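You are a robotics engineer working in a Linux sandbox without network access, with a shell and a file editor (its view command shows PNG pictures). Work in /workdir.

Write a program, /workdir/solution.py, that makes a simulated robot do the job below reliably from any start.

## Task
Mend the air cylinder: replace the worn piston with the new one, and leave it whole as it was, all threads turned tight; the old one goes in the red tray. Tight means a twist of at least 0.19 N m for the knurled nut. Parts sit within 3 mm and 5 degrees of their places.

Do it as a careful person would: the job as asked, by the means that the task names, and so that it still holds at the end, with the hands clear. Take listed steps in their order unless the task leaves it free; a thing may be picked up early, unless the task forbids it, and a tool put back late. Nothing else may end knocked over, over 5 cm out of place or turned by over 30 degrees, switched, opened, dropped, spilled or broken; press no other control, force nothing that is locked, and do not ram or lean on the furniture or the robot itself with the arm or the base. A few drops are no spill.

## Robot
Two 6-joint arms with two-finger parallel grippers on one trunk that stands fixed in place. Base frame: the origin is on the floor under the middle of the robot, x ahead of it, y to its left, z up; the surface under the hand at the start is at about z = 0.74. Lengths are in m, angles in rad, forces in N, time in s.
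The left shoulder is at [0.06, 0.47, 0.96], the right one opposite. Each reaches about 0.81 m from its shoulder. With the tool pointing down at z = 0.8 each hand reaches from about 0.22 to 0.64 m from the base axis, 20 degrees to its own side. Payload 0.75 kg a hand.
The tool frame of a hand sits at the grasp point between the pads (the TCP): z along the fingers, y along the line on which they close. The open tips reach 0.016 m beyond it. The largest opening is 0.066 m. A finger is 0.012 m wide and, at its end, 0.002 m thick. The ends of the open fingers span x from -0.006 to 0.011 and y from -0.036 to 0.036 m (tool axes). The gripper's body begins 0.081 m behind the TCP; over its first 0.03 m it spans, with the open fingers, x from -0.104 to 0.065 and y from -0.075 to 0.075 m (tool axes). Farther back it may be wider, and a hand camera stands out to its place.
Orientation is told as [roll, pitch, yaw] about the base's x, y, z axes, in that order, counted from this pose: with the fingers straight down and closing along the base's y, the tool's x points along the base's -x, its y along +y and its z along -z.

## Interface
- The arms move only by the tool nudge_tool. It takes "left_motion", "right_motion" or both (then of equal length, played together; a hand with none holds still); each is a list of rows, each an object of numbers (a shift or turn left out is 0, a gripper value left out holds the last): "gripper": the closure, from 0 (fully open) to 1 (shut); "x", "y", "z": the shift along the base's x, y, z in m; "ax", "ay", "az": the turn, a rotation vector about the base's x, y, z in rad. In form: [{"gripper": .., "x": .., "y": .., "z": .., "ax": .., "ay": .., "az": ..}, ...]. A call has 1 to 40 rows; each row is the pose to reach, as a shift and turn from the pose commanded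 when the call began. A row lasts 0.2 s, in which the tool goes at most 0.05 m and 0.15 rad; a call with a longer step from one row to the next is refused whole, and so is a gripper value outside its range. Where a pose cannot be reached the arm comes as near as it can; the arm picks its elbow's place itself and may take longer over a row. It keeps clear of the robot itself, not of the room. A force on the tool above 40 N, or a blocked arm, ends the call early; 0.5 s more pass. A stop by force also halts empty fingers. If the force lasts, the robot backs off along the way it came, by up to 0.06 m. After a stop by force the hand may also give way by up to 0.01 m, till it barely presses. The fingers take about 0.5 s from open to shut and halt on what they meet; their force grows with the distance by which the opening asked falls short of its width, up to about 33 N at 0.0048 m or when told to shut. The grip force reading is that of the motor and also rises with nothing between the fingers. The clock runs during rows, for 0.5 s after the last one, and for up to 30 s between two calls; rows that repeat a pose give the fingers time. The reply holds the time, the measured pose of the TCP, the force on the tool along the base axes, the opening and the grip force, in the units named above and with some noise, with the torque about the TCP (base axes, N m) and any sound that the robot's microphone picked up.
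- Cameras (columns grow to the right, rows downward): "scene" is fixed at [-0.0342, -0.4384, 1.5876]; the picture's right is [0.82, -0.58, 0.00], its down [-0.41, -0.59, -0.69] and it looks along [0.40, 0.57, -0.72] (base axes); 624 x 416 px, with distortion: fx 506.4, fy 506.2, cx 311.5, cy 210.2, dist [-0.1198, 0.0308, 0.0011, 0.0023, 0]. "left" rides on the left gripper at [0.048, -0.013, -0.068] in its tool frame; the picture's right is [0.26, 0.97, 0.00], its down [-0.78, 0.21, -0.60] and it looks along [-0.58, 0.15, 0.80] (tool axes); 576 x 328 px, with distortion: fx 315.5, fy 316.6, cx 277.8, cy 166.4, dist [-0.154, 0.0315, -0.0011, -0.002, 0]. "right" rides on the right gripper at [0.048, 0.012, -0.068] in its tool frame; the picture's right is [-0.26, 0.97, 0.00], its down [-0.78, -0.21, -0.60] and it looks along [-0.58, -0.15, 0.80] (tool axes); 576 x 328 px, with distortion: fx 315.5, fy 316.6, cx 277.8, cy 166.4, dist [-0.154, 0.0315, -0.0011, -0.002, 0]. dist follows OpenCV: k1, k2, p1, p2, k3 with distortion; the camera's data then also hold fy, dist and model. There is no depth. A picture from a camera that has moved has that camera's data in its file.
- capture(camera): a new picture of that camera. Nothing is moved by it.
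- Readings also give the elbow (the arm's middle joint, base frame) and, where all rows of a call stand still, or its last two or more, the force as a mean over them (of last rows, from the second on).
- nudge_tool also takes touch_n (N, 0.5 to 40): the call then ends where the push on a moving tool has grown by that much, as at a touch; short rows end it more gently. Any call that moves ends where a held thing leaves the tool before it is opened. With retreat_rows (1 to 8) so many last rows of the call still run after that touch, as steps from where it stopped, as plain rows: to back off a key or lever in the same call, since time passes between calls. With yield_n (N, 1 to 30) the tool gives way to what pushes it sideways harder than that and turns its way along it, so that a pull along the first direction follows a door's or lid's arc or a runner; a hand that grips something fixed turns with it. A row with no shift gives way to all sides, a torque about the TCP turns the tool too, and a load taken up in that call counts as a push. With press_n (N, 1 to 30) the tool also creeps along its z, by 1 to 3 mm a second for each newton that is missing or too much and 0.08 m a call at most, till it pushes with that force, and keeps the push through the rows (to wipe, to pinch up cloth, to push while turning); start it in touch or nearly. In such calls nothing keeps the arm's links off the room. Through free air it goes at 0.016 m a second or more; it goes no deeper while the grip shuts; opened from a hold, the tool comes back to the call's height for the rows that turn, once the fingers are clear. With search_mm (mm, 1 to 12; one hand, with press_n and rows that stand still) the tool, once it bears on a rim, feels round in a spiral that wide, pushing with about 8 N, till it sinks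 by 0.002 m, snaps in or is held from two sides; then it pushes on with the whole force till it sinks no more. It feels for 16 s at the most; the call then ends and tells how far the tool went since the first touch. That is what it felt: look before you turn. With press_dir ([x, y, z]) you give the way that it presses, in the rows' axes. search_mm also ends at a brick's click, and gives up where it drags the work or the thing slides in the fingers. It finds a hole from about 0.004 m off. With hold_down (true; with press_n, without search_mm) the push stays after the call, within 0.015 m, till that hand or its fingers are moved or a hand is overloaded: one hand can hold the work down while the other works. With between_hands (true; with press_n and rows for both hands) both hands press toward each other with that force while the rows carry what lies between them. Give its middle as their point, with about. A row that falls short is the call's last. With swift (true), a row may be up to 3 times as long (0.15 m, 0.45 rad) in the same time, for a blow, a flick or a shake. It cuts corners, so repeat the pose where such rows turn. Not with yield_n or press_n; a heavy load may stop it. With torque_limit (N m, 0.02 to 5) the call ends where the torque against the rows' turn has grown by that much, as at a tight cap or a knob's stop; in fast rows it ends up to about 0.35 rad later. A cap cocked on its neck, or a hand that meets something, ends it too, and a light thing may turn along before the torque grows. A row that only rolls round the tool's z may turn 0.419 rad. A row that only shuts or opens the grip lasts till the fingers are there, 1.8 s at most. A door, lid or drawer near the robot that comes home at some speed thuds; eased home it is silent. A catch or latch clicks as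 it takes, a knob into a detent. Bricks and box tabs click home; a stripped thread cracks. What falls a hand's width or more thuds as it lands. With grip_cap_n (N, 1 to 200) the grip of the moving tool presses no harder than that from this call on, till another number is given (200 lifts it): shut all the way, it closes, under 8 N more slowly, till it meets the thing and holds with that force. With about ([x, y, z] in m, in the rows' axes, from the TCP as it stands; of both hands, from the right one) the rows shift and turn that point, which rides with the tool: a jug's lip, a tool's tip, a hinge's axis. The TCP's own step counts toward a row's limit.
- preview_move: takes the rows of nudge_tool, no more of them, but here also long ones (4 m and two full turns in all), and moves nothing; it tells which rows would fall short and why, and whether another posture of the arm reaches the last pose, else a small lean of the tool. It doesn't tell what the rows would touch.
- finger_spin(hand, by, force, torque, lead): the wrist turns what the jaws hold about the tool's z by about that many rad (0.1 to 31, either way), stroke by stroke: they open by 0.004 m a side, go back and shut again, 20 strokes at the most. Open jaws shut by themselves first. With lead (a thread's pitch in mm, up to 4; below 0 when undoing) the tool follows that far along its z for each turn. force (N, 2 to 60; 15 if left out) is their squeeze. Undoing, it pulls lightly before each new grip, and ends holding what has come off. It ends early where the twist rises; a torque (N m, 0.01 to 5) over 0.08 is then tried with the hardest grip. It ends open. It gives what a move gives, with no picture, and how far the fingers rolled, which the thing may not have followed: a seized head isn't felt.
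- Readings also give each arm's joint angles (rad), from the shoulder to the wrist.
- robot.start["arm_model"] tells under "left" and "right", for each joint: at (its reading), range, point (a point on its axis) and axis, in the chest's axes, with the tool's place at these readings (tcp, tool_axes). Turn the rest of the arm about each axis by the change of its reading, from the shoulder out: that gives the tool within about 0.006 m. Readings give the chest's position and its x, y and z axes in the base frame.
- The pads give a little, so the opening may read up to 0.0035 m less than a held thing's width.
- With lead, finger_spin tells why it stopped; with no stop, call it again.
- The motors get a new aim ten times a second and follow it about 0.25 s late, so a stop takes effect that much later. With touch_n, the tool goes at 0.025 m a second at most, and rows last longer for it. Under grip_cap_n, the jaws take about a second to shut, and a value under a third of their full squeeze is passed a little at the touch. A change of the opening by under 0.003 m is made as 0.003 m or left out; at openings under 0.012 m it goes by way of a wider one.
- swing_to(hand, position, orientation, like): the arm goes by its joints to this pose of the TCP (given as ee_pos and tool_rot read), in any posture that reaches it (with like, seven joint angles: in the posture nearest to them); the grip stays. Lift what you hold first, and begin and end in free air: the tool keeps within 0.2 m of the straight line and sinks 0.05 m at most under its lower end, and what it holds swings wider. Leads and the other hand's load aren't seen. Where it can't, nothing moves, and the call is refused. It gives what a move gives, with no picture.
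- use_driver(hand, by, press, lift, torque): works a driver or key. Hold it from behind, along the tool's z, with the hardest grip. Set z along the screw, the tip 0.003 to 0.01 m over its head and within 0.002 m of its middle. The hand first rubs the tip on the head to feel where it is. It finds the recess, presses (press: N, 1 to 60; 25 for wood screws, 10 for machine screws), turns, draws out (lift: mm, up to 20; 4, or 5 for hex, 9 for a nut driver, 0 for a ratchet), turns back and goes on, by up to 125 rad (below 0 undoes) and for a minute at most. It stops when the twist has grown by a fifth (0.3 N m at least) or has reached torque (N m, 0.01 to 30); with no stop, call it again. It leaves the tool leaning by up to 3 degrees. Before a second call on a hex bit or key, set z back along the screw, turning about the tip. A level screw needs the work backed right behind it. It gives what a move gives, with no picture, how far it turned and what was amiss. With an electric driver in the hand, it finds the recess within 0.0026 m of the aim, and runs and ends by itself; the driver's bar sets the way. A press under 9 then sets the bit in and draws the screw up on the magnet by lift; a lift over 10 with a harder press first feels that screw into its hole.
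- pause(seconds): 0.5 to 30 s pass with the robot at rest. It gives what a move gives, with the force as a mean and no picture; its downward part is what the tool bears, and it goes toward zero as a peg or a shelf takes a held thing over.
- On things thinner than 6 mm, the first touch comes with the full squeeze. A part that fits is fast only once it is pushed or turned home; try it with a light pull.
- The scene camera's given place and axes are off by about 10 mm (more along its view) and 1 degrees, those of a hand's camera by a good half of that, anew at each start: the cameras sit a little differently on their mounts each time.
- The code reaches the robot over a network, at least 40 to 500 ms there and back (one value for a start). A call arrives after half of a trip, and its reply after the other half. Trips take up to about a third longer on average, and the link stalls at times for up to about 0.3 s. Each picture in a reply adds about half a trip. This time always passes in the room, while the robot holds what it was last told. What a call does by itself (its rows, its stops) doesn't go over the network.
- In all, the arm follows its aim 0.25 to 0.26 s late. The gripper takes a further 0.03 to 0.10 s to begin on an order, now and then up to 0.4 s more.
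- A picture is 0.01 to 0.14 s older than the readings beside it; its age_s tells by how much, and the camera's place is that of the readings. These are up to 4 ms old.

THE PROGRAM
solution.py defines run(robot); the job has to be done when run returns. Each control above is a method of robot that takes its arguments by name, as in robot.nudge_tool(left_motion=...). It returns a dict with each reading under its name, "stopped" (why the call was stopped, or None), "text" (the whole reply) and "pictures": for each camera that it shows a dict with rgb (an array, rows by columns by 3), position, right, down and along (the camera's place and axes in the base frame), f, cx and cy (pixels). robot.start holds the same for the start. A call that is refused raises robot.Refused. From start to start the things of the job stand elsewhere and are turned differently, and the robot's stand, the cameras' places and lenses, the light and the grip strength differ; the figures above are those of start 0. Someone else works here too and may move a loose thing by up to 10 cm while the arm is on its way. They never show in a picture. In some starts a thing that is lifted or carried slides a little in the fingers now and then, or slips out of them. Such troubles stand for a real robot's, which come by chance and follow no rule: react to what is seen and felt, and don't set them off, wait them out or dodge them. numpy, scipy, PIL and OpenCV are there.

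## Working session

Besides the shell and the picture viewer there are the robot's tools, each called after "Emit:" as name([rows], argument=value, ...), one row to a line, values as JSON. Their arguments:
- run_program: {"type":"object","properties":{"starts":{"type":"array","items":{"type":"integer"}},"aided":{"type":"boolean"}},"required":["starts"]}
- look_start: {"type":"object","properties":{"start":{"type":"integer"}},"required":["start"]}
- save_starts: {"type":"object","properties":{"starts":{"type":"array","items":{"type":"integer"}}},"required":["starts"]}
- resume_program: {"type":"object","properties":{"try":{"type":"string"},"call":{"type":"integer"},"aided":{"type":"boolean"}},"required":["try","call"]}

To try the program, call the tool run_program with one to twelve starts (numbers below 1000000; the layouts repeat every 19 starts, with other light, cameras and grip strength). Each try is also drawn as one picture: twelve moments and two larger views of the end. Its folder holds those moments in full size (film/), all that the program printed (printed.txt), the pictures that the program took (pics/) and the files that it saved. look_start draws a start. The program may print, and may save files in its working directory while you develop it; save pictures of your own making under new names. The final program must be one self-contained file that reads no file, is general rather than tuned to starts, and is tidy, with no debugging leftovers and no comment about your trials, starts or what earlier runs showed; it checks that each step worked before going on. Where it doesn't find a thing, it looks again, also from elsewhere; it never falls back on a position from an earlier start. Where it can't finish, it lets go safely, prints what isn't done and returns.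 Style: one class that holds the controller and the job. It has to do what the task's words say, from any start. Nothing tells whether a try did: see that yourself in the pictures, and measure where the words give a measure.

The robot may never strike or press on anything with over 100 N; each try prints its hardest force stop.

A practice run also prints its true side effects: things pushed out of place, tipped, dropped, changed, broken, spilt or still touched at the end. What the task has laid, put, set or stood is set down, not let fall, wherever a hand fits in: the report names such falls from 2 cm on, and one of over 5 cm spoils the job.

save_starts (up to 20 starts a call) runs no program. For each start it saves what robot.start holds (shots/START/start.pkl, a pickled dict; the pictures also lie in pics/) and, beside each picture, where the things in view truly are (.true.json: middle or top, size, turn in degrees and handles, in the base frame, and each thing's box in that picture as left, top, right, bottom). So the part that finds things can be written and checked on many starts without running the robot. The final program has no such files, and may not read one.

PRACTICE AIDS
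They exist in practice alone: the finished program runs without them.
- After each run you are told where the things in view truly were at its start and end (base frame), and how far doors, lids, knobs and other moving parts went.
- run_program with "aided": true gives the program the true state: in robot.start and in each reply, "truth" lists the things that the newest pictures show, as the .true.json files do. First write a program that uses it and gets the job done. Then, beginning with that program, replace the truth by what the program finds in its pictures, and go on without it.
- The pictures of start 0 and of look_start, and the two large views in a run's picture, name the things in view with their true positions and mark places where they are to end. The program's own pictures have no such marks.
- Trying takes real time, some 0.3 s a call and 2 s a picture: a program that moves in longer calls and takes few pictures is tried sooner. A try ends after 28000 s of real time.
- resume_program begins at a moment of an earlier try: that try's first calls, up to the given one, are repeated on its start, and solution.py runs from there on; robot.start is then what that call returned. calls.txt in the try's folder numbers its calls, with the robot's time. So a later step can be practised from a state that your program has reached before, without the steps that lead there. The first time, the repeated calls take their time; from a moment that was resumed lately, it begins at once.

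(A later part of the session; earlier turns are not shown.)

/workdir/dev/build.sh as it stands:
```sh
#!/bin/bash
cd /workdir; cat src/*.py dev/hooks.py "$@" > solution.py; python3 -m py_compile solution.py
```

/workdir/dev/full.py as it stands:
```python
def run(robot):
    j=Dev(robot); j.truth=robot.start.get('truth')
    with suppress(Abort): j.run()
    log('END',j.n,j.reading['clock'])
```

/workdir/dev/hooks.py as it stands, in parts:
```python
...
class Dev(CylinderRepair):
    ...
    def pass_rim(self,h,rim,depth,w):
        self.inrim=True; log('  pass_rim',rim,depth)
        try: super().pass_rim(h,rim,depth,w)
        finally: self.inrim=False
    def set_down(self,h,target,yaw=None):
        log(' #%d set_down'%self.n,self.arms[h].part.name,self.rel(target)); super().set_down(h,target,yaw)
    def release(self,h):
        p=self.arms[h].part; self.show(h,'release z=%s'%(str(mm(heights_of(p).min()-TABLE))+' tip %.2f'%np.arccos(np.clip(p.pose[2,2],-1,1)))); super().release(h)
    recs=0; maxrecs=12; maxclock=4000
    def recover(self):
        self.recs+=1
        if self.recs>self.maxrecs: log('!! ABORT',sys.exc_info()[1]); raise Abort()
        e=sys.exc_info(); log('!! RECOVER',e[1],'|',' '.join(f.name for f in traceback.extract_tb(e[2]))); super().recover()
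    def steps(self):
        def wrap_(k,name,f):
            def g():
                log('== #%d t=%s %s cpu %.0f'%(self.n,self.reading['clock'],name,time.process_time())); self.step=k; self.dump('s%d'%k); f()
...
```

```bash
cd /workdir; sed -n 381,740p src/e_job.py
```

```text
        self.rise(hand, 0.05)

    def set_down(self, hand, place, yaw):
        def hovering(height):
            return self.reachable(hand, raised(self.placing(hand, place, yaw), height), place[:3, 3] + height * UP)

        self.travel(hand, hovering(0.035))
        self.measure_grip(hand)
        self.move(hand, hovering(-0.002), speed=0.03)
        self.release(hand)

    def put_aside(self, hand, near):
        """Rest the held part on a free place near a pose; if it has to lie, then so that the next grip can right it."""
        self.watch()
        arm, best = self.arms[hand], (np.inf, None, None)
        things = self.obstacles(arm.part)
        for place, swing in product(self.free_places(arm.part, near), SWINGS):
            yaw, cost = self.outward(hand, place[:3, 3]) + swing, apart(place, near) + 0.02 * abs(swing) + self.exposure(arm.part, place)
            if cost < best[0]:
                poses = [self.placing(hand, place, yaw)]
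                rest = poses[0] @ arm.grip
                if not is_upright(rest):
                    poses.append(tool_pose(place[:3, 3] + TIP * UP, bearing(-rest[:3, 2]), arm.part.leans[1]))
                excess = max(max(self.stretch(hand, pose) for pose in poses) - STRETCH, 0)
                cost += 5 * excess
                if excess < 0.03 and cost < best[0]:
                    cost += 20 * sum(crowding(arm.part, pose, things) for pose in poses)
                    if cost < best[0] and self.can_reach(hand, *(self.reachable(hand, pose, place[:3, 3]) for pose in poses)):
                        best = (cost, place, yaw)
        if best[1] is None:
            raise RuntimeError("there is no free place for the %s" % arm.part.name)
        self.set_down(hand, *best[1:])

    def let_go(self, hand):
        """Lower the held part onto whatever is under it, and release it."""
        arm = self.arms[hand]
        with suppress(RuntimeError):
            drop = heights_of(arm.part).min() - TABLE
            for _ in range(int(drop / 0.008) + 2):
                goal = raised(self.true_pose(hand), -0.008)
                self.move(hand, goal, speed=0.04)
                if self.true_pose(hand)[2, 3] > goal[2, 3] + 0.006:
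                    break
        if arm.part:
            self.release(hand)

    def recover(self):
        """After a mishap, stand whatever the hands still hold on the bench and draw them off."""
        for hand, arm in self.arms.items():
            if arm.part:
                with suppress(RuntimeError):
                    over = self.cylinder[2, 3] + arm.part.seat[2, 3] + arm.part.draw - arm.part.pose[2, 3]
                    self.rise(hand, max(over, 0.01) if apart(arm.part.pose, self.cylinder) < 0.09 else 0.02, 0.04)
                    self.measure_grip(hand)
                    self.put_aside(hand, arm.part.pose)
            with suppress(RuntimeError):
                if arm.part:
                    self.let_go(hand)
                elif not arm.parked:
                    arm.setbacks += 1
                    self.anchor(hand)
                    self.set_opening(hand, max(self.opening(hand) + 0.008, STROKE_OPENING))
                    self.rise(hand, 0.05)

    def persist(self, attempt, aim):
        """Repeat an attempt, recovering from mishaps, till it tells that it has succeeded."""
        trouble = "it did not work to " + aim
        for _ in range(TRIES):
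            try:
                if attempt():
                    return
            except RuntimeError as mishap:
                trouble = mishap
                self.recover()
            if any(part.searches > 2 for part in self.parts):
                break
        raise RuntimeError(trouble)

    def bring(self, part, plan, arrived, put_home=None):
        """Take a part to where it belongs, as often as it takes for it to be seen there."""
        def attempt():
            there = is_sound(part) and arrived()
            trip = self.locate(part, self.trip_to_look if there else plan)
            if is_sound(part) and arrived():
                return True
            if not there:
                self.pick(trip.hand, part, trip.lean)
                if trip.home and abs(slant(self.arms[trip.hand].grip) - trip.lean) < 0.3:
                    put_home(trip.hand, part)
                else:
                    self.put_aside(trip.hand, part.pose if trip.home else trip.place)
            return False

        self.persist(attempt, "move the " + part.name)

    def align(self, hand, height):
        """Hold the part upright this far above its seat, after a fresh look at both."""
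        part = self.arms[hand].part
        self.sight_cylinder(self.measure_grip(hand))
        if tilt_of(self.carrying(hand, raised(self.cylinder @ part.seat, height)) @ self.arms[hand].grip) > 0.1:
            raise RuntimeError("the %s has tilted in the fingers" % part.name)
        self.move(hand, self.carrying(hand, raised(self.cylinder @ part.seat, height)), speed=0.04)

    def pass_rim(self, hand, rim, depth, wiggle):
        """Lower the held part past a rim that it may catch on, this far above its seat; feel round if it does."""
        part = self.arms[hand].part
        target = raised(self.cylinder @ part.seat, rim - depth)
        for attempt in range(3):
            if attempt:
                self.move(hand, self.carrying(hand, raised(target, depth + 0.008)), speed=0.04)
                self.align(hand, rim + 0.004)
            self.move(hand, self.carrying(hand, target), speed=0.02)
            for size in (0.0, 0.5 * wiggle, wiggle):
                if size:
                    circle_round = [target @ frame(size * heading(angle), turn(12 * size * np.sin(1.5 * angle) * UP))
                                    for angle in np.linspace(0, 4 * np.pi, 25)]
                    self.follow(hand, [self.carrying(hand, pose) for pose in circle_round + [target]])
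                if part.pose[2, 3] < target[2, 3] + depth - 0.0035:
                    return
        raise RuntimeError("the %s does not go in" % part.name)

    # ------------------------------------------------------------------------------ the nuts

    def nut_height(self, nut):
        return float(np.clip(nut.pose[2, 3] - self.cylinder[2, 3], 0, THREAD))

    def side_way(self, hand, yaw=None):
        """The tool's poses with the held nut just over its stud, and beside the cylinder."""
        over = raised(self.cylinder @ self.arms[hand].part.seat, STUD_TOP + 0.007)
        beside = shifted(over, (0, np.copysign(0.055, over[1, 3] - self.cylinder[1, 3]), 0.012))
        return [self.carrying(hand, pose, yaw) for pose in (over, beside)]

    def embracing(self, hand, nut):
        """The tool's pose with the fingers centred on a nut that sits on its stud, and the wrist wound as it is."""
        nut.pose = raised(self.cylinder @ nut.seat, self.nut_height(nut))
        lean = self.lean_at(hand, nut, nut.pose, True)
        pose = gripping(nut, tool_pose(UP, self.outward(hand, nut.pose[:3, 3]), lean)[:3, :3], aside=0.0)
        pose = raised(pose, max(0.005 + 0.008 * lean - self.nut_height(nut), 0))
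        return pose @ frame(axes=turn((self.arms[hand].angles[5] - self.solve(hand, pose)[5]) * UP))

    def settle(self, hand, goal):
        """Go to a pose, and correct for what is missed."""
        for _ in range(3):
            miss = self.true_pose(hand)[:3, 3] - goal[:3, 3]
            if norm(miss[:2]) < 0.002 and abs(miss[2]) < 0.0028:
                return
            self.move(hand, goal, speed=0.04)

    def stroke(self, hand, nut, start, end, push=0.0, **options):
        """Wind the wrist back to start above a nut, where the piston rod is not in the way, then grip and roll to end."""
        self.move(hand, self.reachable(hand, raised(self.embracing(hand, nut), 0.017)), speed=0.08, opening=STROKE_OPENING)
        if not self.roll(hand, start):
            raise RuntimeError("the %s wrist was held up" % hand)
        self.settle(hand, self.embracing(hand, nut))
        self.roll(hand, end, opening=0.0, rise=0.6 * LEAD * (start - end) - push, **options)
        if not self.holds(hand, nut):
            raise RuntimeError("the fingers came off a nut")
        nut.pose = raised(nut.pose, LEAD * (start - self.arms[hand].angles[5]))

    def unscrew(self, hand, nut):
        """Turn a nut till a light pull lifts it; it ends gripped."""
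        for _ in range(12):
            self.stroke(hand, nut, SWEEP, -SWEEP)
            if self.nut_height(nut) > THREAD - 0.0003:
                before = self.true_pose(hand)
                self.rise(hand, 0.015, 0.04)
                lifted = self.true_pose(hand)[2, 3] - before[2, 3]
                if lifted > 0.0065 and self.reading[hand + "_ft_force"][2] > -10:
                    nut.pose = raised(self.cylinder @ nut.seat, THREAD + lifted)
                    return
                self.move(hand, before, speed=0.04)
        raise RuntimeError("a nut does not come off")

    def run_on(self, hand, nut):
        """Set the held nut on its stud and run it down to just above the head."""
        arm, seat = self.arms[hand], self.cylinder @ nut.seat
        self.travel(hand, self.side_way(hand)[1])
        self.sight_cylinder(self.measure_grip(hand))
        self.move(hand, self.side_way(hand)[0], speed=0.06)
        self.align(hand, STUD_TOP + 0.006)
        self.pass_rim(hand, STUD_TOP, STUD_TOP - THREAD + 0.001, 0.002)
        arm.part, nut.pose = None, raised(seat, THREAD)
        for count in range(8):
            half = min((self.nut_height(nut) - 0.0005) / LEAD / 2, SWEEP)
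            if half > 0.3:
                self.stroke(hand, nut, -half, half, push=0.004 * (count == 0), torque_limit=0.2)
        self.rise(hand, 0.05, opening=STROKE_OPENING)

    def twist(self, hand):
        """The twist that the wrist exerts, from its motor and from how far it lags behind its command."""
        arm = self.arms[hand]
        return ((arm.command[5] - arm.sag[5] - arm.angles[5]) * STIFFNESS[5] + self.reading[hand + "_ft_torque"][2]) / 2

    def tighten(self, nut, twist):
        """Turn a nut till it resists with this twist, or till the grip slips at one that is enough; notes how far it gave."""
        self.fit(nut, self.run_on)
        hand = self.trip_to_look(nut).hand
        arm, nut.gave = self.arms[hand], 0.0
        for _ in range(8):
            self.stroke(hand, nut, -1.0, -1.0)
            felt = [0.0]
            while arm.command[5] < 1.0:
                step = 0.08 if felt[-1] > 0.08 or nut.gave < 0.2 else 0.2
                self.roll(hand, arm.command[5] + step)
                nut.gave += step
                felt.append(self.twist(hand))
                if felt[-1] >= twist or (max(felt) > ENOUGH and np.argmax(felt) < len(felt) - 4):
                    self.roll(hand, arm.angles[5])
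                    self.rise(hand, 0.05, opening=STROKE_OPENING)
                    return True
        raise RuntimeError("a nut does not get tight")

    # ------------------------------------------------------------------------------ the job

    def survey(self):
        for hand in HANDS:
            self.anchor(hand)
            for _ in range(3):
                if self.calibrate_camera(hand):
                    break
                self.roll(hand, self.arms[hand].angles[5] + 0.4, opening=FULL_OPENING)
            self.park(hand)
        self.find_cylinder()
        sides = []
        for hand, side in zip(HANDS, (0.22, -0.2)):
            self.travel(hand, self.view_pose(hand, np.r_[self.cylinder[:2, 3] + (-0.02, side), TABLE], 0.28))
            sides.append(self.look(hand))
            self.note_bench(sides[-1])
            self.park(hand)
        views = self.overview()
        for view in views:
            fit = fit_standing(view, self.cylinder_shapes(), [self.cylinder], 30, [0.02, 0.02, 0.012, 0.015, 0.015, 0.03])
            if fit.score > 0.55 and fit.count > 200:
                self.corrections[view.camera] = self.cylinder @ inverse(fit.place)
                view.pose = self.corrections[view.camera] @ view.pose
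                self.note_bench(view)
        self.find_tray(views + sides)
        for view in chain(sides, views, self.sweep(self.cylinder[:3, 3], 0.2)):
            self.new.pose = self.scan(view, self.new, stances=1)
            if self.new.pose is not None:
                break
        else:
            raise RuntimeError("the new piston is not to be found")
        self.reserve_places()

    def reserve_places(self):
        """Think through the ways of head and pistons, so that no nut is put where one of them has to stand."""
        poses = [part.pose for part in self.parts]
        for part, plan in ((self.head, self.trip_aside), (self.worn, self.trip_home), (self.new, self.trip_home), (self.head, self.trip_home)):
            with suppress(RuntimeError):
                trip = plan(part)
                self.reserved.append((part.shapes, trip.place))
                part.pose = trip.place if plan == self.trip_aside else self.home(part)
        for part, pose in zip(self.parts, poses):
            part.pose = pose

    def on_bench(self, part):
        return heights_of(part).min() < TABLE + 0.008

    def take_off(self, part):
        self.bring(part, self.trip_aside, lambda: self.on_bench(part))

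    def remove_nuts(self):
        left = list(self.nuts)
        while left:
            left.sort(key=lambda nut: self.arms[self.trip_to_look(nut).hand].parked)
            self.take_off(left.pop(0))

    def remove_head(self):
        self.take_off(self.head)
        self.reserved = []

    def in_tray(self):
        if not self.on_bench(self.worn):
            return False
        self.find_tray(self.overview())
        return (np.abs(apply(inverse(self.tray), self.worn.pose[:3, 3])[:2]) < TRAY_SIZE[:2] / 2 - 0.03).all()

    def lay_in_tray(self, hand, part):
        for _ in range(4):
            tray = self.tray
            self.travel(hand, self.carrying(hand, raised(tray, TRAY_SIZE[2] + 0.03)))
            self.find_tray([self.measure_grip(hand)] + self.overview())
            if apart(tray, self.tray) < 0.012:
                break
        if tilt_of(self.carrying(hand, self.tray) @ self.arms[hand].grip) > 0.2:
            raise RuntimeError("the tray is out of the %s arm's reach" % hand)
        self.set_down(hand, self.home(part), self.outward(hand, self.tray[:3, 3]))

    def remove_piston(self):
        self.bring(self.worn, self.trip_home, self.in_tray, self.lay_in_tray)

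    def lower_piston(self, hand, part):
        seat, rim = self.cylinder @ part.seat, MOUTH_TOP - BORE_FLOOR
        self.travel(hand, self.carrying(hand, raised(seat, part.draw)))
        self.align(hand, rim + 0.014)
        self.align(hand, rim + 0.006)
        self.pass_rim(hand, rim, 0.012, 0.005)
        self.pass_rim(hand, 0.008, 0.011, 0.003)
        self.release(hand)

    def lower_head(self, hand, part):
        self.travel(hand, self.carrying(hand, raised(self.cylinder, part.draw + 0.005)))
        self.align(hand, ROD_TOP - part.foot + 0.006)
        self.pass_rim(hand, ROD_TOP - part.foot, 0.012, 0.004)
        self.align(hand, STUD_TOP - part.foot + 0.006)
        self.pass_rim(hand, STUD_TOP - part.foot, 0.01, 0.004)
        self.pass_rim(hand, 0.007, 0.01, 0.002)
        self.release(hand)

    def fit(self, part, place):
        self.bring(part, self.trip_home, lambda: self.height_on_seat(part) < 0.003, place)

    def fit_piston(self):
        self.fit(self.new, self.lower_piston)

    def fit_head(self):
        self.fit(self.head, self.lower_head)
        self.head.seated = True

    def fit_nuts(self):
        for nut in self.nuts:
            self.fit(nut, self.run_on)

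    def tighten_nuts(self):
        """Crosswise: all snug, then round after round till none gives any more."""
        for count, twist in enumerate((SNUG, TIGHT, TIGHT, TIGHT, TIGHT)):
            for nut in self.nuts:
                self.persist(lambda: self.tighten(nut, twist), "tighten a nut")
            if count > 1 and max(nut.gave for nut in self.nuts) < 0.9:
                return

    def steps(self):
        return [("finding the parts", self.survey), ("taking off the nuts", self.remove_nuts),
                ("lifting off the head", self.remove_head), ("putting the worn piston in the tray", self.remove_piston),
                ("fitting the new piston", self.fit_piston), ("fitting the head", self.fit_head),
                ("running on the nuts", self.fit_nuts), ("tightening the nuts", self.tighten_nuts)]

    def run(self):
        steps = self.steps()
        try:
            while steps:
                steps[0][1]()
                steps.pop(0)
            print("The cylinder is mended.")
        except RuntimeError as trouble:
            print("Stopped because %s. Not done: %s." % (trouble, ", ".join(name for name, _ in steps)))
            self.recover()
        for hand in HANDS:
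            with suppress(RuntimeError):
                self.park(hand)


def run(robot):
    CylinderRepair(robot).run()
```

```bash
cd /workdir; sed -i 's/maxclock=4000/maxclock=3200/' dev/hooks.py; cp -r src dev/src_v6; dev/build.sh dev/full.py && echo built
```

```text
built
```

Emit:
run_program(starts=[11,15,1,18,13,14,16,6,0,2,4,17], aided=true)

```text
start 11: the program ran to its end; ended at 1712 s after 825 calls; force stops 0; side effects: none; picture: runs/032_start11/film.png
truly, at the start (base frame, m): new piston middle [0.393, 0.075, 0.802], turned -86.0 degrees; cylinder head middle [0.476, -0.16, 0.839], turned -90.0 degrees; knurled nut middle [0.438, -0.122, 0.846], turned -90.0 degrees; knurled nut middle [0.514, -0.122, 0.846], turned -90.0 degrees; knurled nut middle [0.438, -0.198, 0.846], turned -90.0 degrees; knurled nut middle [0.514, -0.198, 0.846], turned -90.0 degrees; worn piston middle [0.476, -0.16, 0.832], turned -90.0 degrees; red tray top [0.564, -0.002, 0.744], turned -109.0 degrees; black lead middle [0.438, 0.24, 0.743]; red tray middle [0.564, -0.002, 0.755], turned -109.0 degrees; black plug middle [0.562, 0.215, 0.746], turned -90.0 degrees; black plug middle [0.562, 0.265, 0.746], turned -90.0 degrees; black lead middle [0.438, 0.34, 0.743]; black plug middle [0.562, 0.315, 0.746], turned -90.0 degrees
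truly, at the end (base frame, m): new piston middle [0.476, -0.16, 0.832], turned -106.0 degrees; cylinder head middle [0.477, -0.16, 0.839], turned -90.0 degrees; knurled nut middle [0.438, -0.122, 0.846], turned -117.0 degrees; knurled nut middle [0.514, -0.122, 0.846], turned 91.0 degrees; knurled nut middle [0.438, -0.198, 0.846], turned -91.0 degrees; knurled nut middle [0.514, -0.198, 0.846], turned -3.0 degrees; worn piston middle [0.564, -0.002, 0.806], turned -83.0 degrees; red tray top [0.564, -0.002, 0.744], turned -109.0 degrees; black lead middle [0.438, 0.34, 0.743]; black lead middle [0.438, 0.24, 0.743]; black plug middle [0.562, 0.414, 0.746], turned -90.0 degrees; black plug middle [0.562, 0.365, 0.746], turned -90.0 degrees; black plug middle [0.562, 0.315, 0.746], turned -90.0 degrees; black plug middle [0.562, 0.265, 0.746], turned -90.0 degrees
The cylinder is mended.

start 15: the program ran to its end; ended at 1836 s after 782 calls; force stops 0; side effects: none; picture: runs/032_start15/film.png
truly, at the start (base frame, m): new piston middle [0.361, 0.038, 0.802], turned 178.0 degrees; cylinder head middle [0.426, -0.11, 0.839], turned -90.0 degrees; knurled nut middle [0.388, -0.072, 0.846], turned -90.0 degrees; knurled nut middle [0.464, -0.072, 0.846], turned -90.0 degrees; knurled nut middle [0.388, -0.148, 0.846], turned -90.0 degrees; knurled nut middle [0.464, -0.148, 0.846], turned -90.0 degrees; worn piston middle [0.426, -0.11, 0.832], turned -90.0 degrees; red tray top [0.511, 0.06, 0.744], turned -101.0 degrees; red tray middle [0.511, 0.06, 0.755], turned -101.0 degrees; black lead middle [0.388, 0.29, 0.743]; black plug middle [0.512, 0.265, 0.746], turned -90.0 degrees; black lead middle [0.388, 0.39, 0.743]; cylinder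 leaflet middle [0.74, -0.007, 0.873], turned -93.0 degrees
truly, at the end (base frame, m): new piston middle [0.426, -0.11, 0.832], turned 163.0 degrees; cylinder head middle [0.427, -0.11, 0.839], turned -90.0 degrees; knurled nut middle [0.388, -0.072, 0.846], turned -135.0 degrees; knurled nut middle [0.464, -0.072, 0.846], turned 15.0 degrees; knurled nut middle [0.388, -0.148, 0.846], turned -117.0 degrees; knurled nut middle [0.464, -0.148, 0.846], turned 26.0 degrees; worn piston middle [0.517, 0.058, 0.806], turned -86.0 degrees; red tray top [0.511, 0.06, 0.744], turned -101.0 degrees; black plug middle [0.512, 0.265, 0.746], turned -90.0 degrees
The cylinder is mended.

start 1: the program ran to its end; ended at 1765 s after 841 calls; force stops 0; side effects: none; picture: runs/032_start1/film.png
truly, at the start (base frame, m): new piston middle [0.387, 0.104, 0.802], turned -128.0 degrees; cylinder head middle [0.476, -0.11, 0.839], turned -90.0 degrees; knurled nut middle [0.438, -0.072, 0.846], turned -90.0 degrees; knurled nut middle [0.514, -0.072, 0.846], turned -90.0 degrees; knurled nut middle [0.438, -0.148, 0.846], turned -90.0 degrees; knurled nut middle [0.514, -0.148, 0.846], turned -90.0 degrees; worn piston middle [0.476, -0.11, 0.832], turned -90.0 degrees; red tray top [0.547, 0.096, 0.744], turned -96.0 degrees; black lead middle [0.438, 0.29, 0.743]; red tray middle [0.547, 0.096, 0.755], turned -96.0 degrees
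truly, at the end (base frame, m): new piston middle [0.476, -0.11, 0.832], turned -147.0 degrees; cylinder head middle [0.475, -0.11, 0.839], turned -90.0 degrees; knurled nut middle [0.438, -0.072, 0.846], turned -111.0 degrees; knurled nut middle [0.514, -0.072, 0.846], turned -131.0 degrees; knurled nut middle [0.438, -0.148, 0.846], turned -115.0 degrees; knurled nut middle [0.514, -0.148, 0.846], turned -121.0 degrees; worn piston middle [0.549, 0.096, 0.806], turned -54.0 degrees; red tray top [0.547, 0.095, 0.744], turned -96.0 degrees; black lead middle [0.438, 0.39, 0.743]; black lead middle [0.438, 0.29, 0.743]; black plug middle [0.562, 0.415, 0.746], turned -90.0 degrees; black plug middle [0.562, 0.464, 0.746], turned -90.0 degrees; black plug middle [0.562, 0.365, 0.746], turned -90.0 degrees; black plug middle [0.562, 0.315, 0.746], turned -90.0 degrees; black plug middle [0.562, 0.265, 0.746], turned -90.0 degrees
The cylinder is mended.

start 18: the program ran to its end; ended at 1873 s after 874 calls; force stops 0; side effects: none; picture: runs/032_start18/film.png
truly, at the start (base frame, m): new piston middle [0.573, -0.095, 0.802], turned 171.0 degrees; cylinder head middle [0.426, -0.06, 0.839], turned -90.0 degrees; knurled nut middle [0.388, -0.022, 0.846], turned -90.0 degrees; knurled nut middle [0.464, -0.022, 0.846], turned -90.0 degrees; knurled nut middle [0.388, -0.098, 0.846], turned -90.0 degrees; knurled nut middle [0.464, -0.098, 0.846], turned -90.0 degrees; worn piston middle [0.426, -0.06, 0.832], turned -90.0 degrees; red tray top [0.529, 0.162, 0.744], turned -92.0 degrees; red tray middle [0.529, 0.162, 0.755], turned -92.0 degrees; black lead middle [0.388, 0.34, 0.743]; black plug middle [0.512, 0.315, 0.746],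 turned -90.0 degrees; black plug middle [0.512, 0.365, 0.746], turned -90.0 degrees; black lead middle [0.388, 0.44, 0.743]
truly, at the end (base frame, m): new piston middle [0.426, -0.06, 0.832], turned -173.0 degrees; cylinder head middle [0.426, -0.059, 0.839], turned -90.0 degrees; knurled nut middle [0.388, -0.022, 0.846], turned -119.0 degrees; knurled nut middle [0.464, -0.022, 0.846], turned 39.0 degrees; knurled nut middle [0.388, -0.098, 0.846], turned -139.0 degrees; knurled nut middle [0.464, -0.098, 0.846], turned -111.0 degrees; worn piston middle [0.532, 0.163, 0.806], turned -55.0 degrees; red tray top [0.529, 0.162, 0.744], turned -92.0 degrees; black lead middle [0.388, 0.34, 0.743]; black plug middle [0.512, 0.365, 0.746], turned -90.0 degrees; black plug middle [0.512, 0.315, 0.746], turned -90.0 degrees
The cylinder is mended.

start 13: the program ran to its end; ended at 1359 s after 533 calls; force stops 9, the hardest at 50 N; side effects: none; picture: runs/032_start13/film.png
truly, at the start (base frame, m): new piston middle [0.336, 0.075, 0.802], turned 49.0 degrees; cylinder head middle [0.426, -0.11, 0.839], turned -90.0 degrees; knurled nut middle [0.388, -0.072, 0.846], turned -90.0 degrees; knurled nut middle [0.464, -0.072, 0.846], turned -90.0 degrees; knurled nut middle [0.388, -0.148, 0.846], turned -90.0 degrees; knurled nut middle [0.464, -0.148, 0.846], turned -90.0 degrees; worn piston middle [0.426, -0.11, 0.832], turned -90.0 degrees; red tray top [0.504, 0.082, 0.744], turned -96.0 degrees; red tray middle [0.504, 0.082, 0.755], turned -96.0 degrees; black lead middle [0.388, 0.29, 0.743]; black plug middle [0.512, 0.265, 0.746], turned -90.0 degrees; black lead middle [0.388, 0.39, 0.743]
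truly, at the end (base frame, m): new piston middle [0.336, 0.075, 0.802], turned 49.0 degrees; cylinder head middle [0.426, -0.11, 0.839], turned -90.0 degrees; knurled nut middle [0.529, -0.226, 0.749], turned -136.0 degrees; knurled nut middle [0.459, -0.257, 0.749], turned -120.0 degrees; knurled nut middle [0.4, -0.248, 0.749], turned -139.0 degrees; knurled nut middle [0.467, -0.202, 0.749], turned 53.0 degrees; worn piston middle [0.426, -0.11, 0.832], turned -90.0 degrees; red tray top [0.504, 0.082, 0.744], turned -96.0 degrees; black plug middle [0.512, 0.265, 0.746], turned -90.0 degrees; black plug middle [0.512, 0.315, 0.746], turned -90.0 degrees; black plug middle [0.512, 0.365, 0.746], turned -90.0 degrees; black plug middle [0.512, 0.415, 0.746], turned -90.0 degrees; red tray middle [0.504, 0.082, 0.755], turned -96.0 degrees; black plug middle [0.512, 0.464, 0.746], turned -90.0 degrees; black lead middle [0.388, 0.29, 0.743]; black lead middle [0.388, 0.39, 0.743]
Stopped because the left arm was held up. Not done: taking off the nuts, lifting off the head, putting the worn piston in the tray, fitting the new piston, fitting the head, running on the nuts, tightening the nuts.

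start 14: the program ran to its end; ended at 1884 s after 825 calls; force stops 0; side effects: none; picture: runs/032_start14/film.png
truly, at the start (base frame, m): new piston middle [0.335, 0.098, 0.802], turned -177.0 degrees; cylinder head middle [0.426, -0.11, 0.839], turned -90.0 degrees; knurled nut middle [0.388, -0.072, 0.846], turned -90.0 degrees; knurled nut middle [0.464, -0.072, 0.846], turned -90.0 degrees; knurled nut middle [0.388, -0.148, 0.846], turned -90.0 degrees; knurled nut middle [0.464, -0.148, 0.846], turned -90.0 degrees; worn piston middle [0.426, -0.11, 0.832], turned -90.0 degrees; red tray top [0.494, 0.057, 0.744], turned -89.0 degrees; red tray middle [0.494, 0.057, 0.755], turned -89.0 degrees; black lead middle [0.388, 0.29, 0.743]
truly, at the end (base frame, m): new piston middle [0.426, -0.11, 0.832], turned 157.0 degrees; cylinder head middle [0.426, -0.11, 0.839], turned -90.0 degrees; knurled nut middle [0.388, -0.072, 0.846], turned -132.0 degrees; knurled nut middle [0.464, -0.072, 0.846], turned 10.0 degrees; knurled nut middle [0.388, -0.148, 0.846], turned -114.0 degrees; knurled nut middle [0.464, -0.148, 0.846], turned -117.0 degrees; worn piston middle [0.499, 0.054, 0.806], turned -85.0 degrees; red tray top [0.494, 0.057, 0.744], turned -89.0 degrees; black lead middle [0.388, 0.39, 0.743]; black lead middle [0.388, 0.29, 0.743]; black plug middle [0.512, 0.464, 0.746], turned -90.0 degrees; black plug middle [0.512, 0.415, 0.746], turned -90.0 degrees; black plug middle [0.512, 0.365, 0.746], turned -90.0 degrees; black plug middle [0.512, 0.315, 0.746], turned -90.0 degrees; black plug middle [0.512, 0.265, 0.746], turned -90.0 degrees
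The cylinder is mended.

start 16: the program ran to its end; ended at 1994 s after 853 calls; force stops 0; side effects: none; picture: runs/032_start16/film.png
truly, at the start (base frame, m): new piston middle [0.346, 0.168, 0.802], turned 25.0 degrees; cylinder head middle [0.426, -0.01, 0.839], turned -90.0 degrees; knurled nut middle [0.388, 0.028, 0.846], turned -90.0 degrees; knurled nut middle [0.464, 0.028, 0.846], turned -90.0 degrees; knurled nut middle [0.388, -0.048, 0.846], turned -90.0 degrees; knurled nut middle [0.464, -0.048, 0.846], turned -90.0 degrees; worn piston middle [0.426, -0.01, 0.832], turned -90.0 degrees; red tray top [0.506, 0.171, 0.744], turned -97.0 degrees; red tray middle [0.506, 0.171, 0.755], turned -97.0 degrees; black lead middle [0.388, 0.39, 0.743]; black plug middle [0.512, 0.365, 0.746], turned -90.0 degrees; cylinder leaflet middle [0.749, -0.062, 0.873], turned -97.0 degrees
truly, at the end (base frame, m): new piston middle [0.426, -0.01, 0.832], turned 19.0 degrees; cylinder head middle [0.427, -0.009, 0.839], turned -90.0 degrees; knurled nut middle [0.388, 0.028, 0.846], turned -107.0 degrees; knurled nut middle [0.464, 0.028, 0.846], turned -159.0 degrees; knurled nut middle [0.388, -0.048, 0.846], turned -132.0 degrees; knurled nut middle [0.464, -0.048, 0.846], turned -152.0 degrees; worn piston middle [0.511, 0.17, 0.806], turned -71.0 degrees; red tray top [0.506, 0.171, 0.744], turned -97.0 degrees; black lead middle [0.388, 0.49, 0.743]; black lead middle [0.388, 0.39, 0.743]; black plug middle [0.512, 0.465, 0.746], turned -90.0 degrees; black plug middle [0.512, 0.415, 0.746], turned -90.0 degrees; black plug middle [0.512, 0.515, 0.746], turned -90.0 degrees; black plug middle [0.512, 0.365, 0.746],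 turned -90.0 degrees; black plug middle [0.512, 0.564, 0.746], turned -90.0 degrees
The cylinder is mended.

start 6: the program ran to its end; ended at 1974 s after 930 calls; force stops 0; side effects: none; picture: runs/032_start6/film.png
truly, at the start (base frame, m): new piston middle [0.332, 0.175, 0.802], turned -71.0 degrees; cylinder head middle [0.426, -0.01, 0.839], turned -90.0 degrees; knurled nut middle [0.388, 0.028, 0.846], turned -90.0 degrees; knurled nut middle [0.464, 0.028, 0.846], turned -90.0 degrees; knurled nut middle [0.388, -0.048, 0.846], turned -90.0 degrees; knurled nut middle [0.464, -0.048, 0.846], turned -90.0 degrees; worn piston middle [0.426, -0.01, 0.832], turned -90.0 degrees; red tray top [0.489, 0.154, 0.744], turned -92.0 degrees; red tray middle [0.489, 0.154, 0.755], turned -92.0 degrees; black lead middle [0.388, 0.39, 0.743]; black plug middle [0.512, 0.365, 0.746], turned -90.0 degrees; black plug middle [0.512, 0.415, 0.746], turned -90.0 degrees
truly, at the end (base frame, m): new piston middle [0.426, -0.01, 0.832], turned -75.0 degrees; cylinder head middle [0.426, -0.01, 0.839], turned -90.0 degrees; knurled nut middle [0.388, 0.028, 0.846], turned -145.0 degrees; knurled nut middle [0.464, 0.028, 0.846], turned -125.0 degrees; knurled nut middle [0.388, -0.048, 0.846], turned -126.0 degrees; knurled nut middle [0.464, -0.048, 0.846], turned 10.0 degrees; worn piston middle [0.492, 0.154, 0.806], turned -73.0 degrees; red tray top [0.489, 0.154, 0.744], turned -92.0 degrees; black lead middle [0.388, 0.39, 0.743]; black lead middle [0.388, 0.49, 0.743]; black plug middle [0.512, 0.415, 0.746], turned -90.0 degrees; black plug middle [0.512, 0.465, 0.746], turned -90.0 degrees; black plug middle [0.512, 0.365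, 0.746], turned -90.0 degrees; black plug middle [0.512, 0.515, 0.746], turned -90.0 degrees; black plug middle [0.512, 0.564, 0.746], turned -90.0 degrees
The cylinder is mended.

start 0: the program ran to its end; ended at 2009 s after 969 calls; force stops 0; side effects: none; picture: runs/032_start0/film.png
truly, at the start (base frame, m): new piston middle [0.231, 0.255, 0.802], turned -117.0 degrees; cylinder head middle [0.326, -0.01, 0.839], turned -90.0 degrees; knurled nut middle [0.288, 0.028, 0.846], turned -90.0 degrees; knurled nut middle [0.364, 0.028, 0.846], turned -90.0 degrees; knurled nut middle [0.288, -0.048, 0.846], turned -90.0 degrees; knurled nut middle [0.364, -0.048, 0.846], turned -90.0 degrees; worn piston middle [0.326, -0.01, 0.832], turned -90.0 degrees; red tray top [0.376, 0.187, 0.744], turned -95.0 degrees; red tray middle [0.376, 0.187, 0.755], turned -95.0 degrees; cylinder leaflet middle [0.635, -0.053, 0.873], turned -79.0 degrees; black plug middle [0.412, 0.365, 0.746], turned -90.0 degrees; black lead middle [0.288, 0.39, 0.743]; black plug middle [0.412, 0.415, 0.746], turned -90.0 degrees; black plug middle [0.412, 0.465, 0.746], turned -90.0 degrees; black lead middle [0.288, 0.49, 0.743]; black plug middle [0.412, 0.515, 0.746], turned -90.0 degrees
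truly, at the end (base frame, m): new piston middle [0.326, -0.01, 0.832], turned -126.0 degrees; cylinder head middle [0.326, -0.009, 0.839], turned -90.0 degrees; knurled nut middle [0.288, 0.028, 0.846], turned 119.0 degrees; knurled nut middle [0.364, 0.028, 0.846], turned -3.0 degrees; knurled nut middle [0.288, -0.048, 0.846], turned -94.0 degrees; knurled nut middle [0.364, -0.048, 0.846], turned -127.0 degrees; worn piston middle [0.378, 0.187, 0.806], turned -70.0 degrees; red tray top [0.376, 0.191, 0.744], turned -95.0 degrees; black lead middle [0.288, 0.39, 0.743]; black lead middle [0.288, 0.49, 0.743]; black plug middle [0.412, 0.415, 0.746], turned -90.0 degrees; black plug middle [0.412, 0.465, 0.746], turned -90.0 degrees; black plug middle [0.412, 0.365, 0.746], turned -90.0 degrees; black plug middle [0.412, 0.515, 0.746], turned -90.0 degrees; black plug middle [0.412, 0.564, 0.746], turned -90.0 degrees; red tray middle [0.376, 0.191, 0.755], turned -95.0 degrees
The cylinder is mended.

start 2: the program ran to its end; ended at 1614 s after 791 calls; force stops 0; side effects: none; picture: runs/032_start2/film.png
truly, at the start (base frame, m): new piston middle [0.51, -0.178, 0.802], turned -157.0 degrees; cylinder head middle [0.376, -0.16, 0.839], turned -90.0 degrees; knurled nut middle [0.338, -0.122, 0.846], turned -90.0 degrees; knurled nut middle [0.414, -0.122, 0.846], turned -90.0 degrees; knurled nut middle [0.338, -0.198, 0.846], turned -90.0 degrees; knurled nut middle [0.414, -0.198, 0.846], turned -90.0 degrees; worn piston middle [0.376, -0.16, 0.832], turned -90.0 degrees; red tray top [0.381, 0.081, 0.744], turned -87.0 degrees; red tray middle [0.381, 0.081, 0.755], turned -87.0 degrees; black plug middle [0.462,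 0.215, 0.746], turned -90.0 degrees; black lead middle [0.338, 0.24, 0.743]; black plug middle [0.462, 0.265, 0.746], turned -90.0 degrees; black plug middle [0.462, 0.315, 0.746], turned -90.0 degrees; black lead middle [0.338, 0.34, 0.743]; cylinder leaflet middle [0.725, -0.109, 0.873], turned -90.0 degrees; black plug middle [0.462, 0.365, 0.746], turned -90.0 degrees
truly, at the end (base frame, m): new piston middle [0.376, -0.16, 0.832], turned -146.0 degrees; cylinder head middle [0.377, -0.16, 0.839], turned -90.0 degrees; knurled nut middle [0.338, -0.122, 0.846], turned -133.0 degrees; knurled nut middle [0.414, -0.122, 0.846], turned 14.0 degrees; knurled nut middle [0.338, -0.198, 0.846], turned -28.0 degrees; knurled nut middle [0.414, -0.198, 0.846], turned -167.0 degrees; worn piston middle [0.378, 0.085, 0.806], turned -75.0 degrees; red tray top [0.381, 0.081, 0.744], turned -87.0 degrees; black lead middle [0.338, 0.34, 0.743]; black plug middle [0.462, 0.414, 0.746], turned -90.0 degrees; black plug middle [0.462, 0.365, 0.746], turned -90.0 degrees; black plug middle [0.462, 0.315, 0.746], turned -90.0 degrees; black lead middle [0.338, 0.24, 0.743]; black plug middle [0.462, 0.265, 0.746], turned -90.0 degrees; black plug middle [0.462, 0.215, 0.746], turned -90.0 degrees; yellow plug middle [0.462, 0.664, 0.746], turned -90.0 degrees
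The cylinder is mended.

start 4: the program ran to its end; ended at 2226 s after 901 calls; force stops 0; side effects: none; picture: runs/032_start4/film.png
truly, at the start (base frame, m): new piston middle [0.347, 0.23, 0.802], turned 67.0 degrees; cylinder head middle [0.426, 0.04, 0.839], turned -90.0 degrees; knurled nut middle [0.388, 0.078, 0.846], turned -90.0 degrees; knurled nut middle [0.464, 0.078, 0.846], turned -90.0 degrees; knurled nut middle [0.388, 0.002, 0.846], turned -90.0 degrees; knurled nut middle [0.464, 0.002, 0.846], turned -90.0 degrees; worn piston middle [0.426, 0.04, 0.832], turned -90.0 degrees; red tray top [0.505, 0.247, 0.744], turned -102.0 degrees; red tray middle [0.505, 0.247, 0.755], turned -102.0 degrees; black lead middle [0.388, 0.44, 0.743]; black plug middle [0.512, 0.415, 0.746], turned -90.0 degrees; black plug middle [0.512, 0.465, 0.746], turned -90.0 degrees; black lead middle [0.388, 0.54, 0.743]; black plug middle [0.512, 0.515, 0.746], turned -90.0 degrees; black plug middle [0.512, 0.565, 0.746], turned -90.0 degrees; cylinder leaflet middle [0.75, 0.124, 0.873], turned -104.0 degrees
truly, at the end (base frame, m): new piston middle [0.426, 0.04, 0.832], turned 57.0 degrees; cylinder head middle [0.427, 0.039, 0.839], turned -90.0 degrees; knurled nut middle [0.388, 0.078, 0.846], turned -114.0 degrees; knurled nut middle [0.464, 0.078, 0.846], turned 120.0 degrees; knurled nut middle [0.388, 0.002, 0.846], turned 34.0 degrees; knurled nut middle [0.464, 0.002, 0.846], turned -151.0 degrees; worn piston middle [0.508, 0.247, 0.806], turned -67.0 degrees; red tray top [0.505, 0.247, 0.744], turned -102.0 degrees; black lead middle [0.388, 0.44, 0.743]; black lead middle [0.388, 0.54, 0.743]; black plug middle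 [0.512, 0.465, 0.746], turned -90.0 degrees; black plug middle [0.512, 0.415, 0.746], turned -90.0 degrees; black plug middle [0.512, 0.515, 0.746], turned -90.0 degrees; black plug middle [0.512, 0.565, 0.746], turned -90.0 degrees; black plug middle [0.512, 0.614, 0.746], turned -90.0 degrees; red tray middle [0.505, 0.247, 0.755], turned -102.0 degrees
The cylinder is mended.

start 17: the program ran to its end; ended at 1668 s after 847 calls; force stops 0; side effects: none; picture: runs/032_start17/film.png
truly, at the start (base frame, m): new piston middle [0.509, -0.154, 0.802], turned 157.0 degrees; cylinder head middle [0.376, -0.06, 0.839], turned -90.0 degrees; knurled nut middle [0.338, -0.022, 0.846], turned -90.0 degrees; knurled nut middle [0.414, -0.022, 0.846], turned -90.0 degrees; knurled nut middle [0.338, -0.098, 0.846], turned -90.0 degrees; knurled nut middle [0.414, -0.098, 0.846], turned -90.0 degrees; worn piston middle [0.376, -0.06, 0.832], turned -90.0 degrees; red tray top [0.373, 0.178, 0.744], turned -58.0 degrees; red tray middle [0.373, 0.178, 0.755], turned -58.0 degrees; black lead middle [0.338, 0.34, 0.743]; black plug middle [0.462, 0.315, 0.746], turned -90.0 degrees
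truly, at the end (base frame, m): new piston middle [0.376, -0.06, 0.832], turned 174.0 degrees; cylinder head middle [0.376, -0.059, 0.839], turned -90.0 degrees; knurled nut middle [0.338, -0.022, 0.846], turned -127.0 degrees; knurled nut middle [0.414, -0.022, 0.846], turned -166.0 degrees; knurled nut middle [0.338, -0.098, 0.846], turned -19.0 degrees; knurled nut middle [0.414, -0.098, 0.846], turned -138.0 degrees; worn piston middle [0.372, 0.181, 0.806], turned -59.0 degrees; red tray top [0.373, 0.178, 0.744], turned -58.0 degrees; black lead middle [0.338, 0.44, 0.743]; black lead middle [0.338, 0.34, 0.743]; black plug middle [0.462, 0.365, 0.746], turned -90.0 degrees; black plug middle [0.462, 0.315, 0.746], turned -90.0 degrees; red tray middle [0.373, 0.178, 0.755], turned -58.0 degrees
The cylinder is mended.
```

```bash
cd /workdir; grep -n '^==\|^!!' runs/032_start13/dev.log | cut -c1-260 | head -70
```

```text
1:== #0 t=0.0 finding the parts cpu 1
14:== #58 t=133.2 taking off the nuts cpu 26
81:!! #243 t=636.7 nudge_tool | stopped in row 3 (right hand): the held thing left the tool; the commanded pose is now the measured one
82:!! RECOVER the nut slipped out of the fingers | persist attempt put_aside set_down set_down travel cross roll send
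114:!! RECOVER the nut is not to be found | persist attempt locate locate
123:!! #342 t=899.5 nudge_tool | stopped in row 28 (left hand): the force on the tool passed its limit at 50 N (the readings are from after the stop); the commanded pose is now the measured one
124:!! RECOVER the left arm was held up | persist attempt locate locate travel cross move follow follow
162:!! RECOVER the nut is not to be found | persist attempt locate locate
169:!! #456 t=1179.5 nudge_tool | stopped in row 17 (left hand): the force on the tool passed its limit at 45 N (the readings are from after the stop); the commanded pose is now the measured one
170:!! RECOVER the left arm was held up | persist attempt locate locate travel cross move follow follow
175:!! #470 t=1210.3 nudge_tool | stopped in row 17 (left hand): the force on the tool passed its limit at 40 N (the readings are from after the stop); the commanded pose is now the measured one
176:!! RECOVER the left arm was held up | persist attempt locate locate travel cross move follow follow
177:!! #475 t=1222.2 nudge_tool | stopped in row 8 (left hand): the force on the tool passed its limit at 46 N (the readings are from after the stop); the commanded pose is now the measured one
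178:!! RECOVER the left arm was held up | persist attempt locate locate travel cross move follow follow
185:!! #494 t=1268.4 nudge_tool | stopped in row 17 (left hand): the force on the tool passed its limit at 45 N (the readings are from after the stop); the commanded pose is now the measured one
186:!! RECOVER the left arm was held up | persist attempt locate locate travel cross move follow follow
187:!! #499 t=1279.4 nudge_tool | stopped in row 9 (left hand): the force on the tool passed its limit at 50 N (the readings are from after the stop); the commanded pose is now the measured one
188:!! RECOVER the left arm was held up | persist attempt locate locate travel cross move follow follow
193:!! #515 t=1318.3 nudge_tool | stopped in row 21 (left hand): the force on the tool passed its limit at 48 N (the readings are from after the stop); the commanded pose is now the measured one
194:!! RECOVER the left arm was held up | persist attempt locate locate travel cross move follow follow
195:!! #522 t=1335.6 nudge_tool | stopped in row 20 (left hand): the force on the tool passed its limit at 49 N (the readings are from after the stop); the commanded pose is now the measured one
196:!! RECOVER the left arm was held up | persist attempt locate locate travel cross move follow follow
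197:!! #529 t=1353.0 nudge_tool | stopped in row 21 (left hand): the force on the tool passed its limit at 50 N (the readings are from after the stop); the commanded pose is now the measured one
198:!! RECOVER the left arm was held up | persist attempt locate locate travel cross move follow follow
199:!! ABORT the left arm was held up
```

```bash
cd /workdir; for s in 11 15 1 18 14 16 6 0 2 4 17; do echo "-- $s"; grep '^!!' runs/032_start$s/dev.log | grep -v 'torque against\|twist' | cut -c1-200 | head -12; done
```

```text
-- 11
!! #376 t=876.8 nudge_tool | stopped in row 8 (right hand): the held thing left the tool; the commanded pose is now the measured one
!! RECOVER the nut slipped out of the fingers | persist attempt pick rise rise move follow follow send
-- 15
-- 1
!! #470 t=1106.6 nudge_tool | stopped in row 5 (right hand): the torque grew by the amount asked; the commanded pose is now the measured one
-- 18
!! #142 t=362.8 nudge_tool | heard: thud / stopped in row 9 (right hand): the held thing left the tool; the commanded pose is now the measured one
!! RECOVER the nut slipped out of the fingers | persist attempt pick move follow follow send
-- 14
-- 16
!! RECOVER the fingers missed the nut | persist attempt pick
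-- 6
-- 0
!! #156 t=379.1 nudge_tool | heard: thud / stopped in row 18 (right hand): the held thing left the tool; the commanded pose is now the measured one
!! RECOVER the nut slipped out of the fingers | persist attempt put_aside set_down set_down travel cross move follow follow send
!! #268 t=648.7 nudge_tool | heard: thud / stopped in row 10 (right hand): the held thing left the tool; the commanded pose is now the measured one
!! RECOVER the nut slipped out of the fingers | persist attempt pick move follow follow send
!! RECOVER a pose is out of the left arm's reach | persist attempt locate locate travel cross move follow follow solve
!! RECOVER a pose is out of the left arm's reach | persist attempt locate locate travel cross move follow follow solve
!! RECOVER a pose is out of the left arm's reach | persist attempt locate locate travel cross move follow follow solve
-- 2
-- 4
!! #94 t=259.3 nudge_tool | heard: thud / stopped in row 11 (left hand): the held thing left the tool; the commanded pose is now the measured one
!! RECOVER the nut slipped out of the fingers | persist attempt pick move follow follow send
!! RECOVER the fingers came off a nut | persist <lambda> tighten tighten stroke stroke
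-- 17
```

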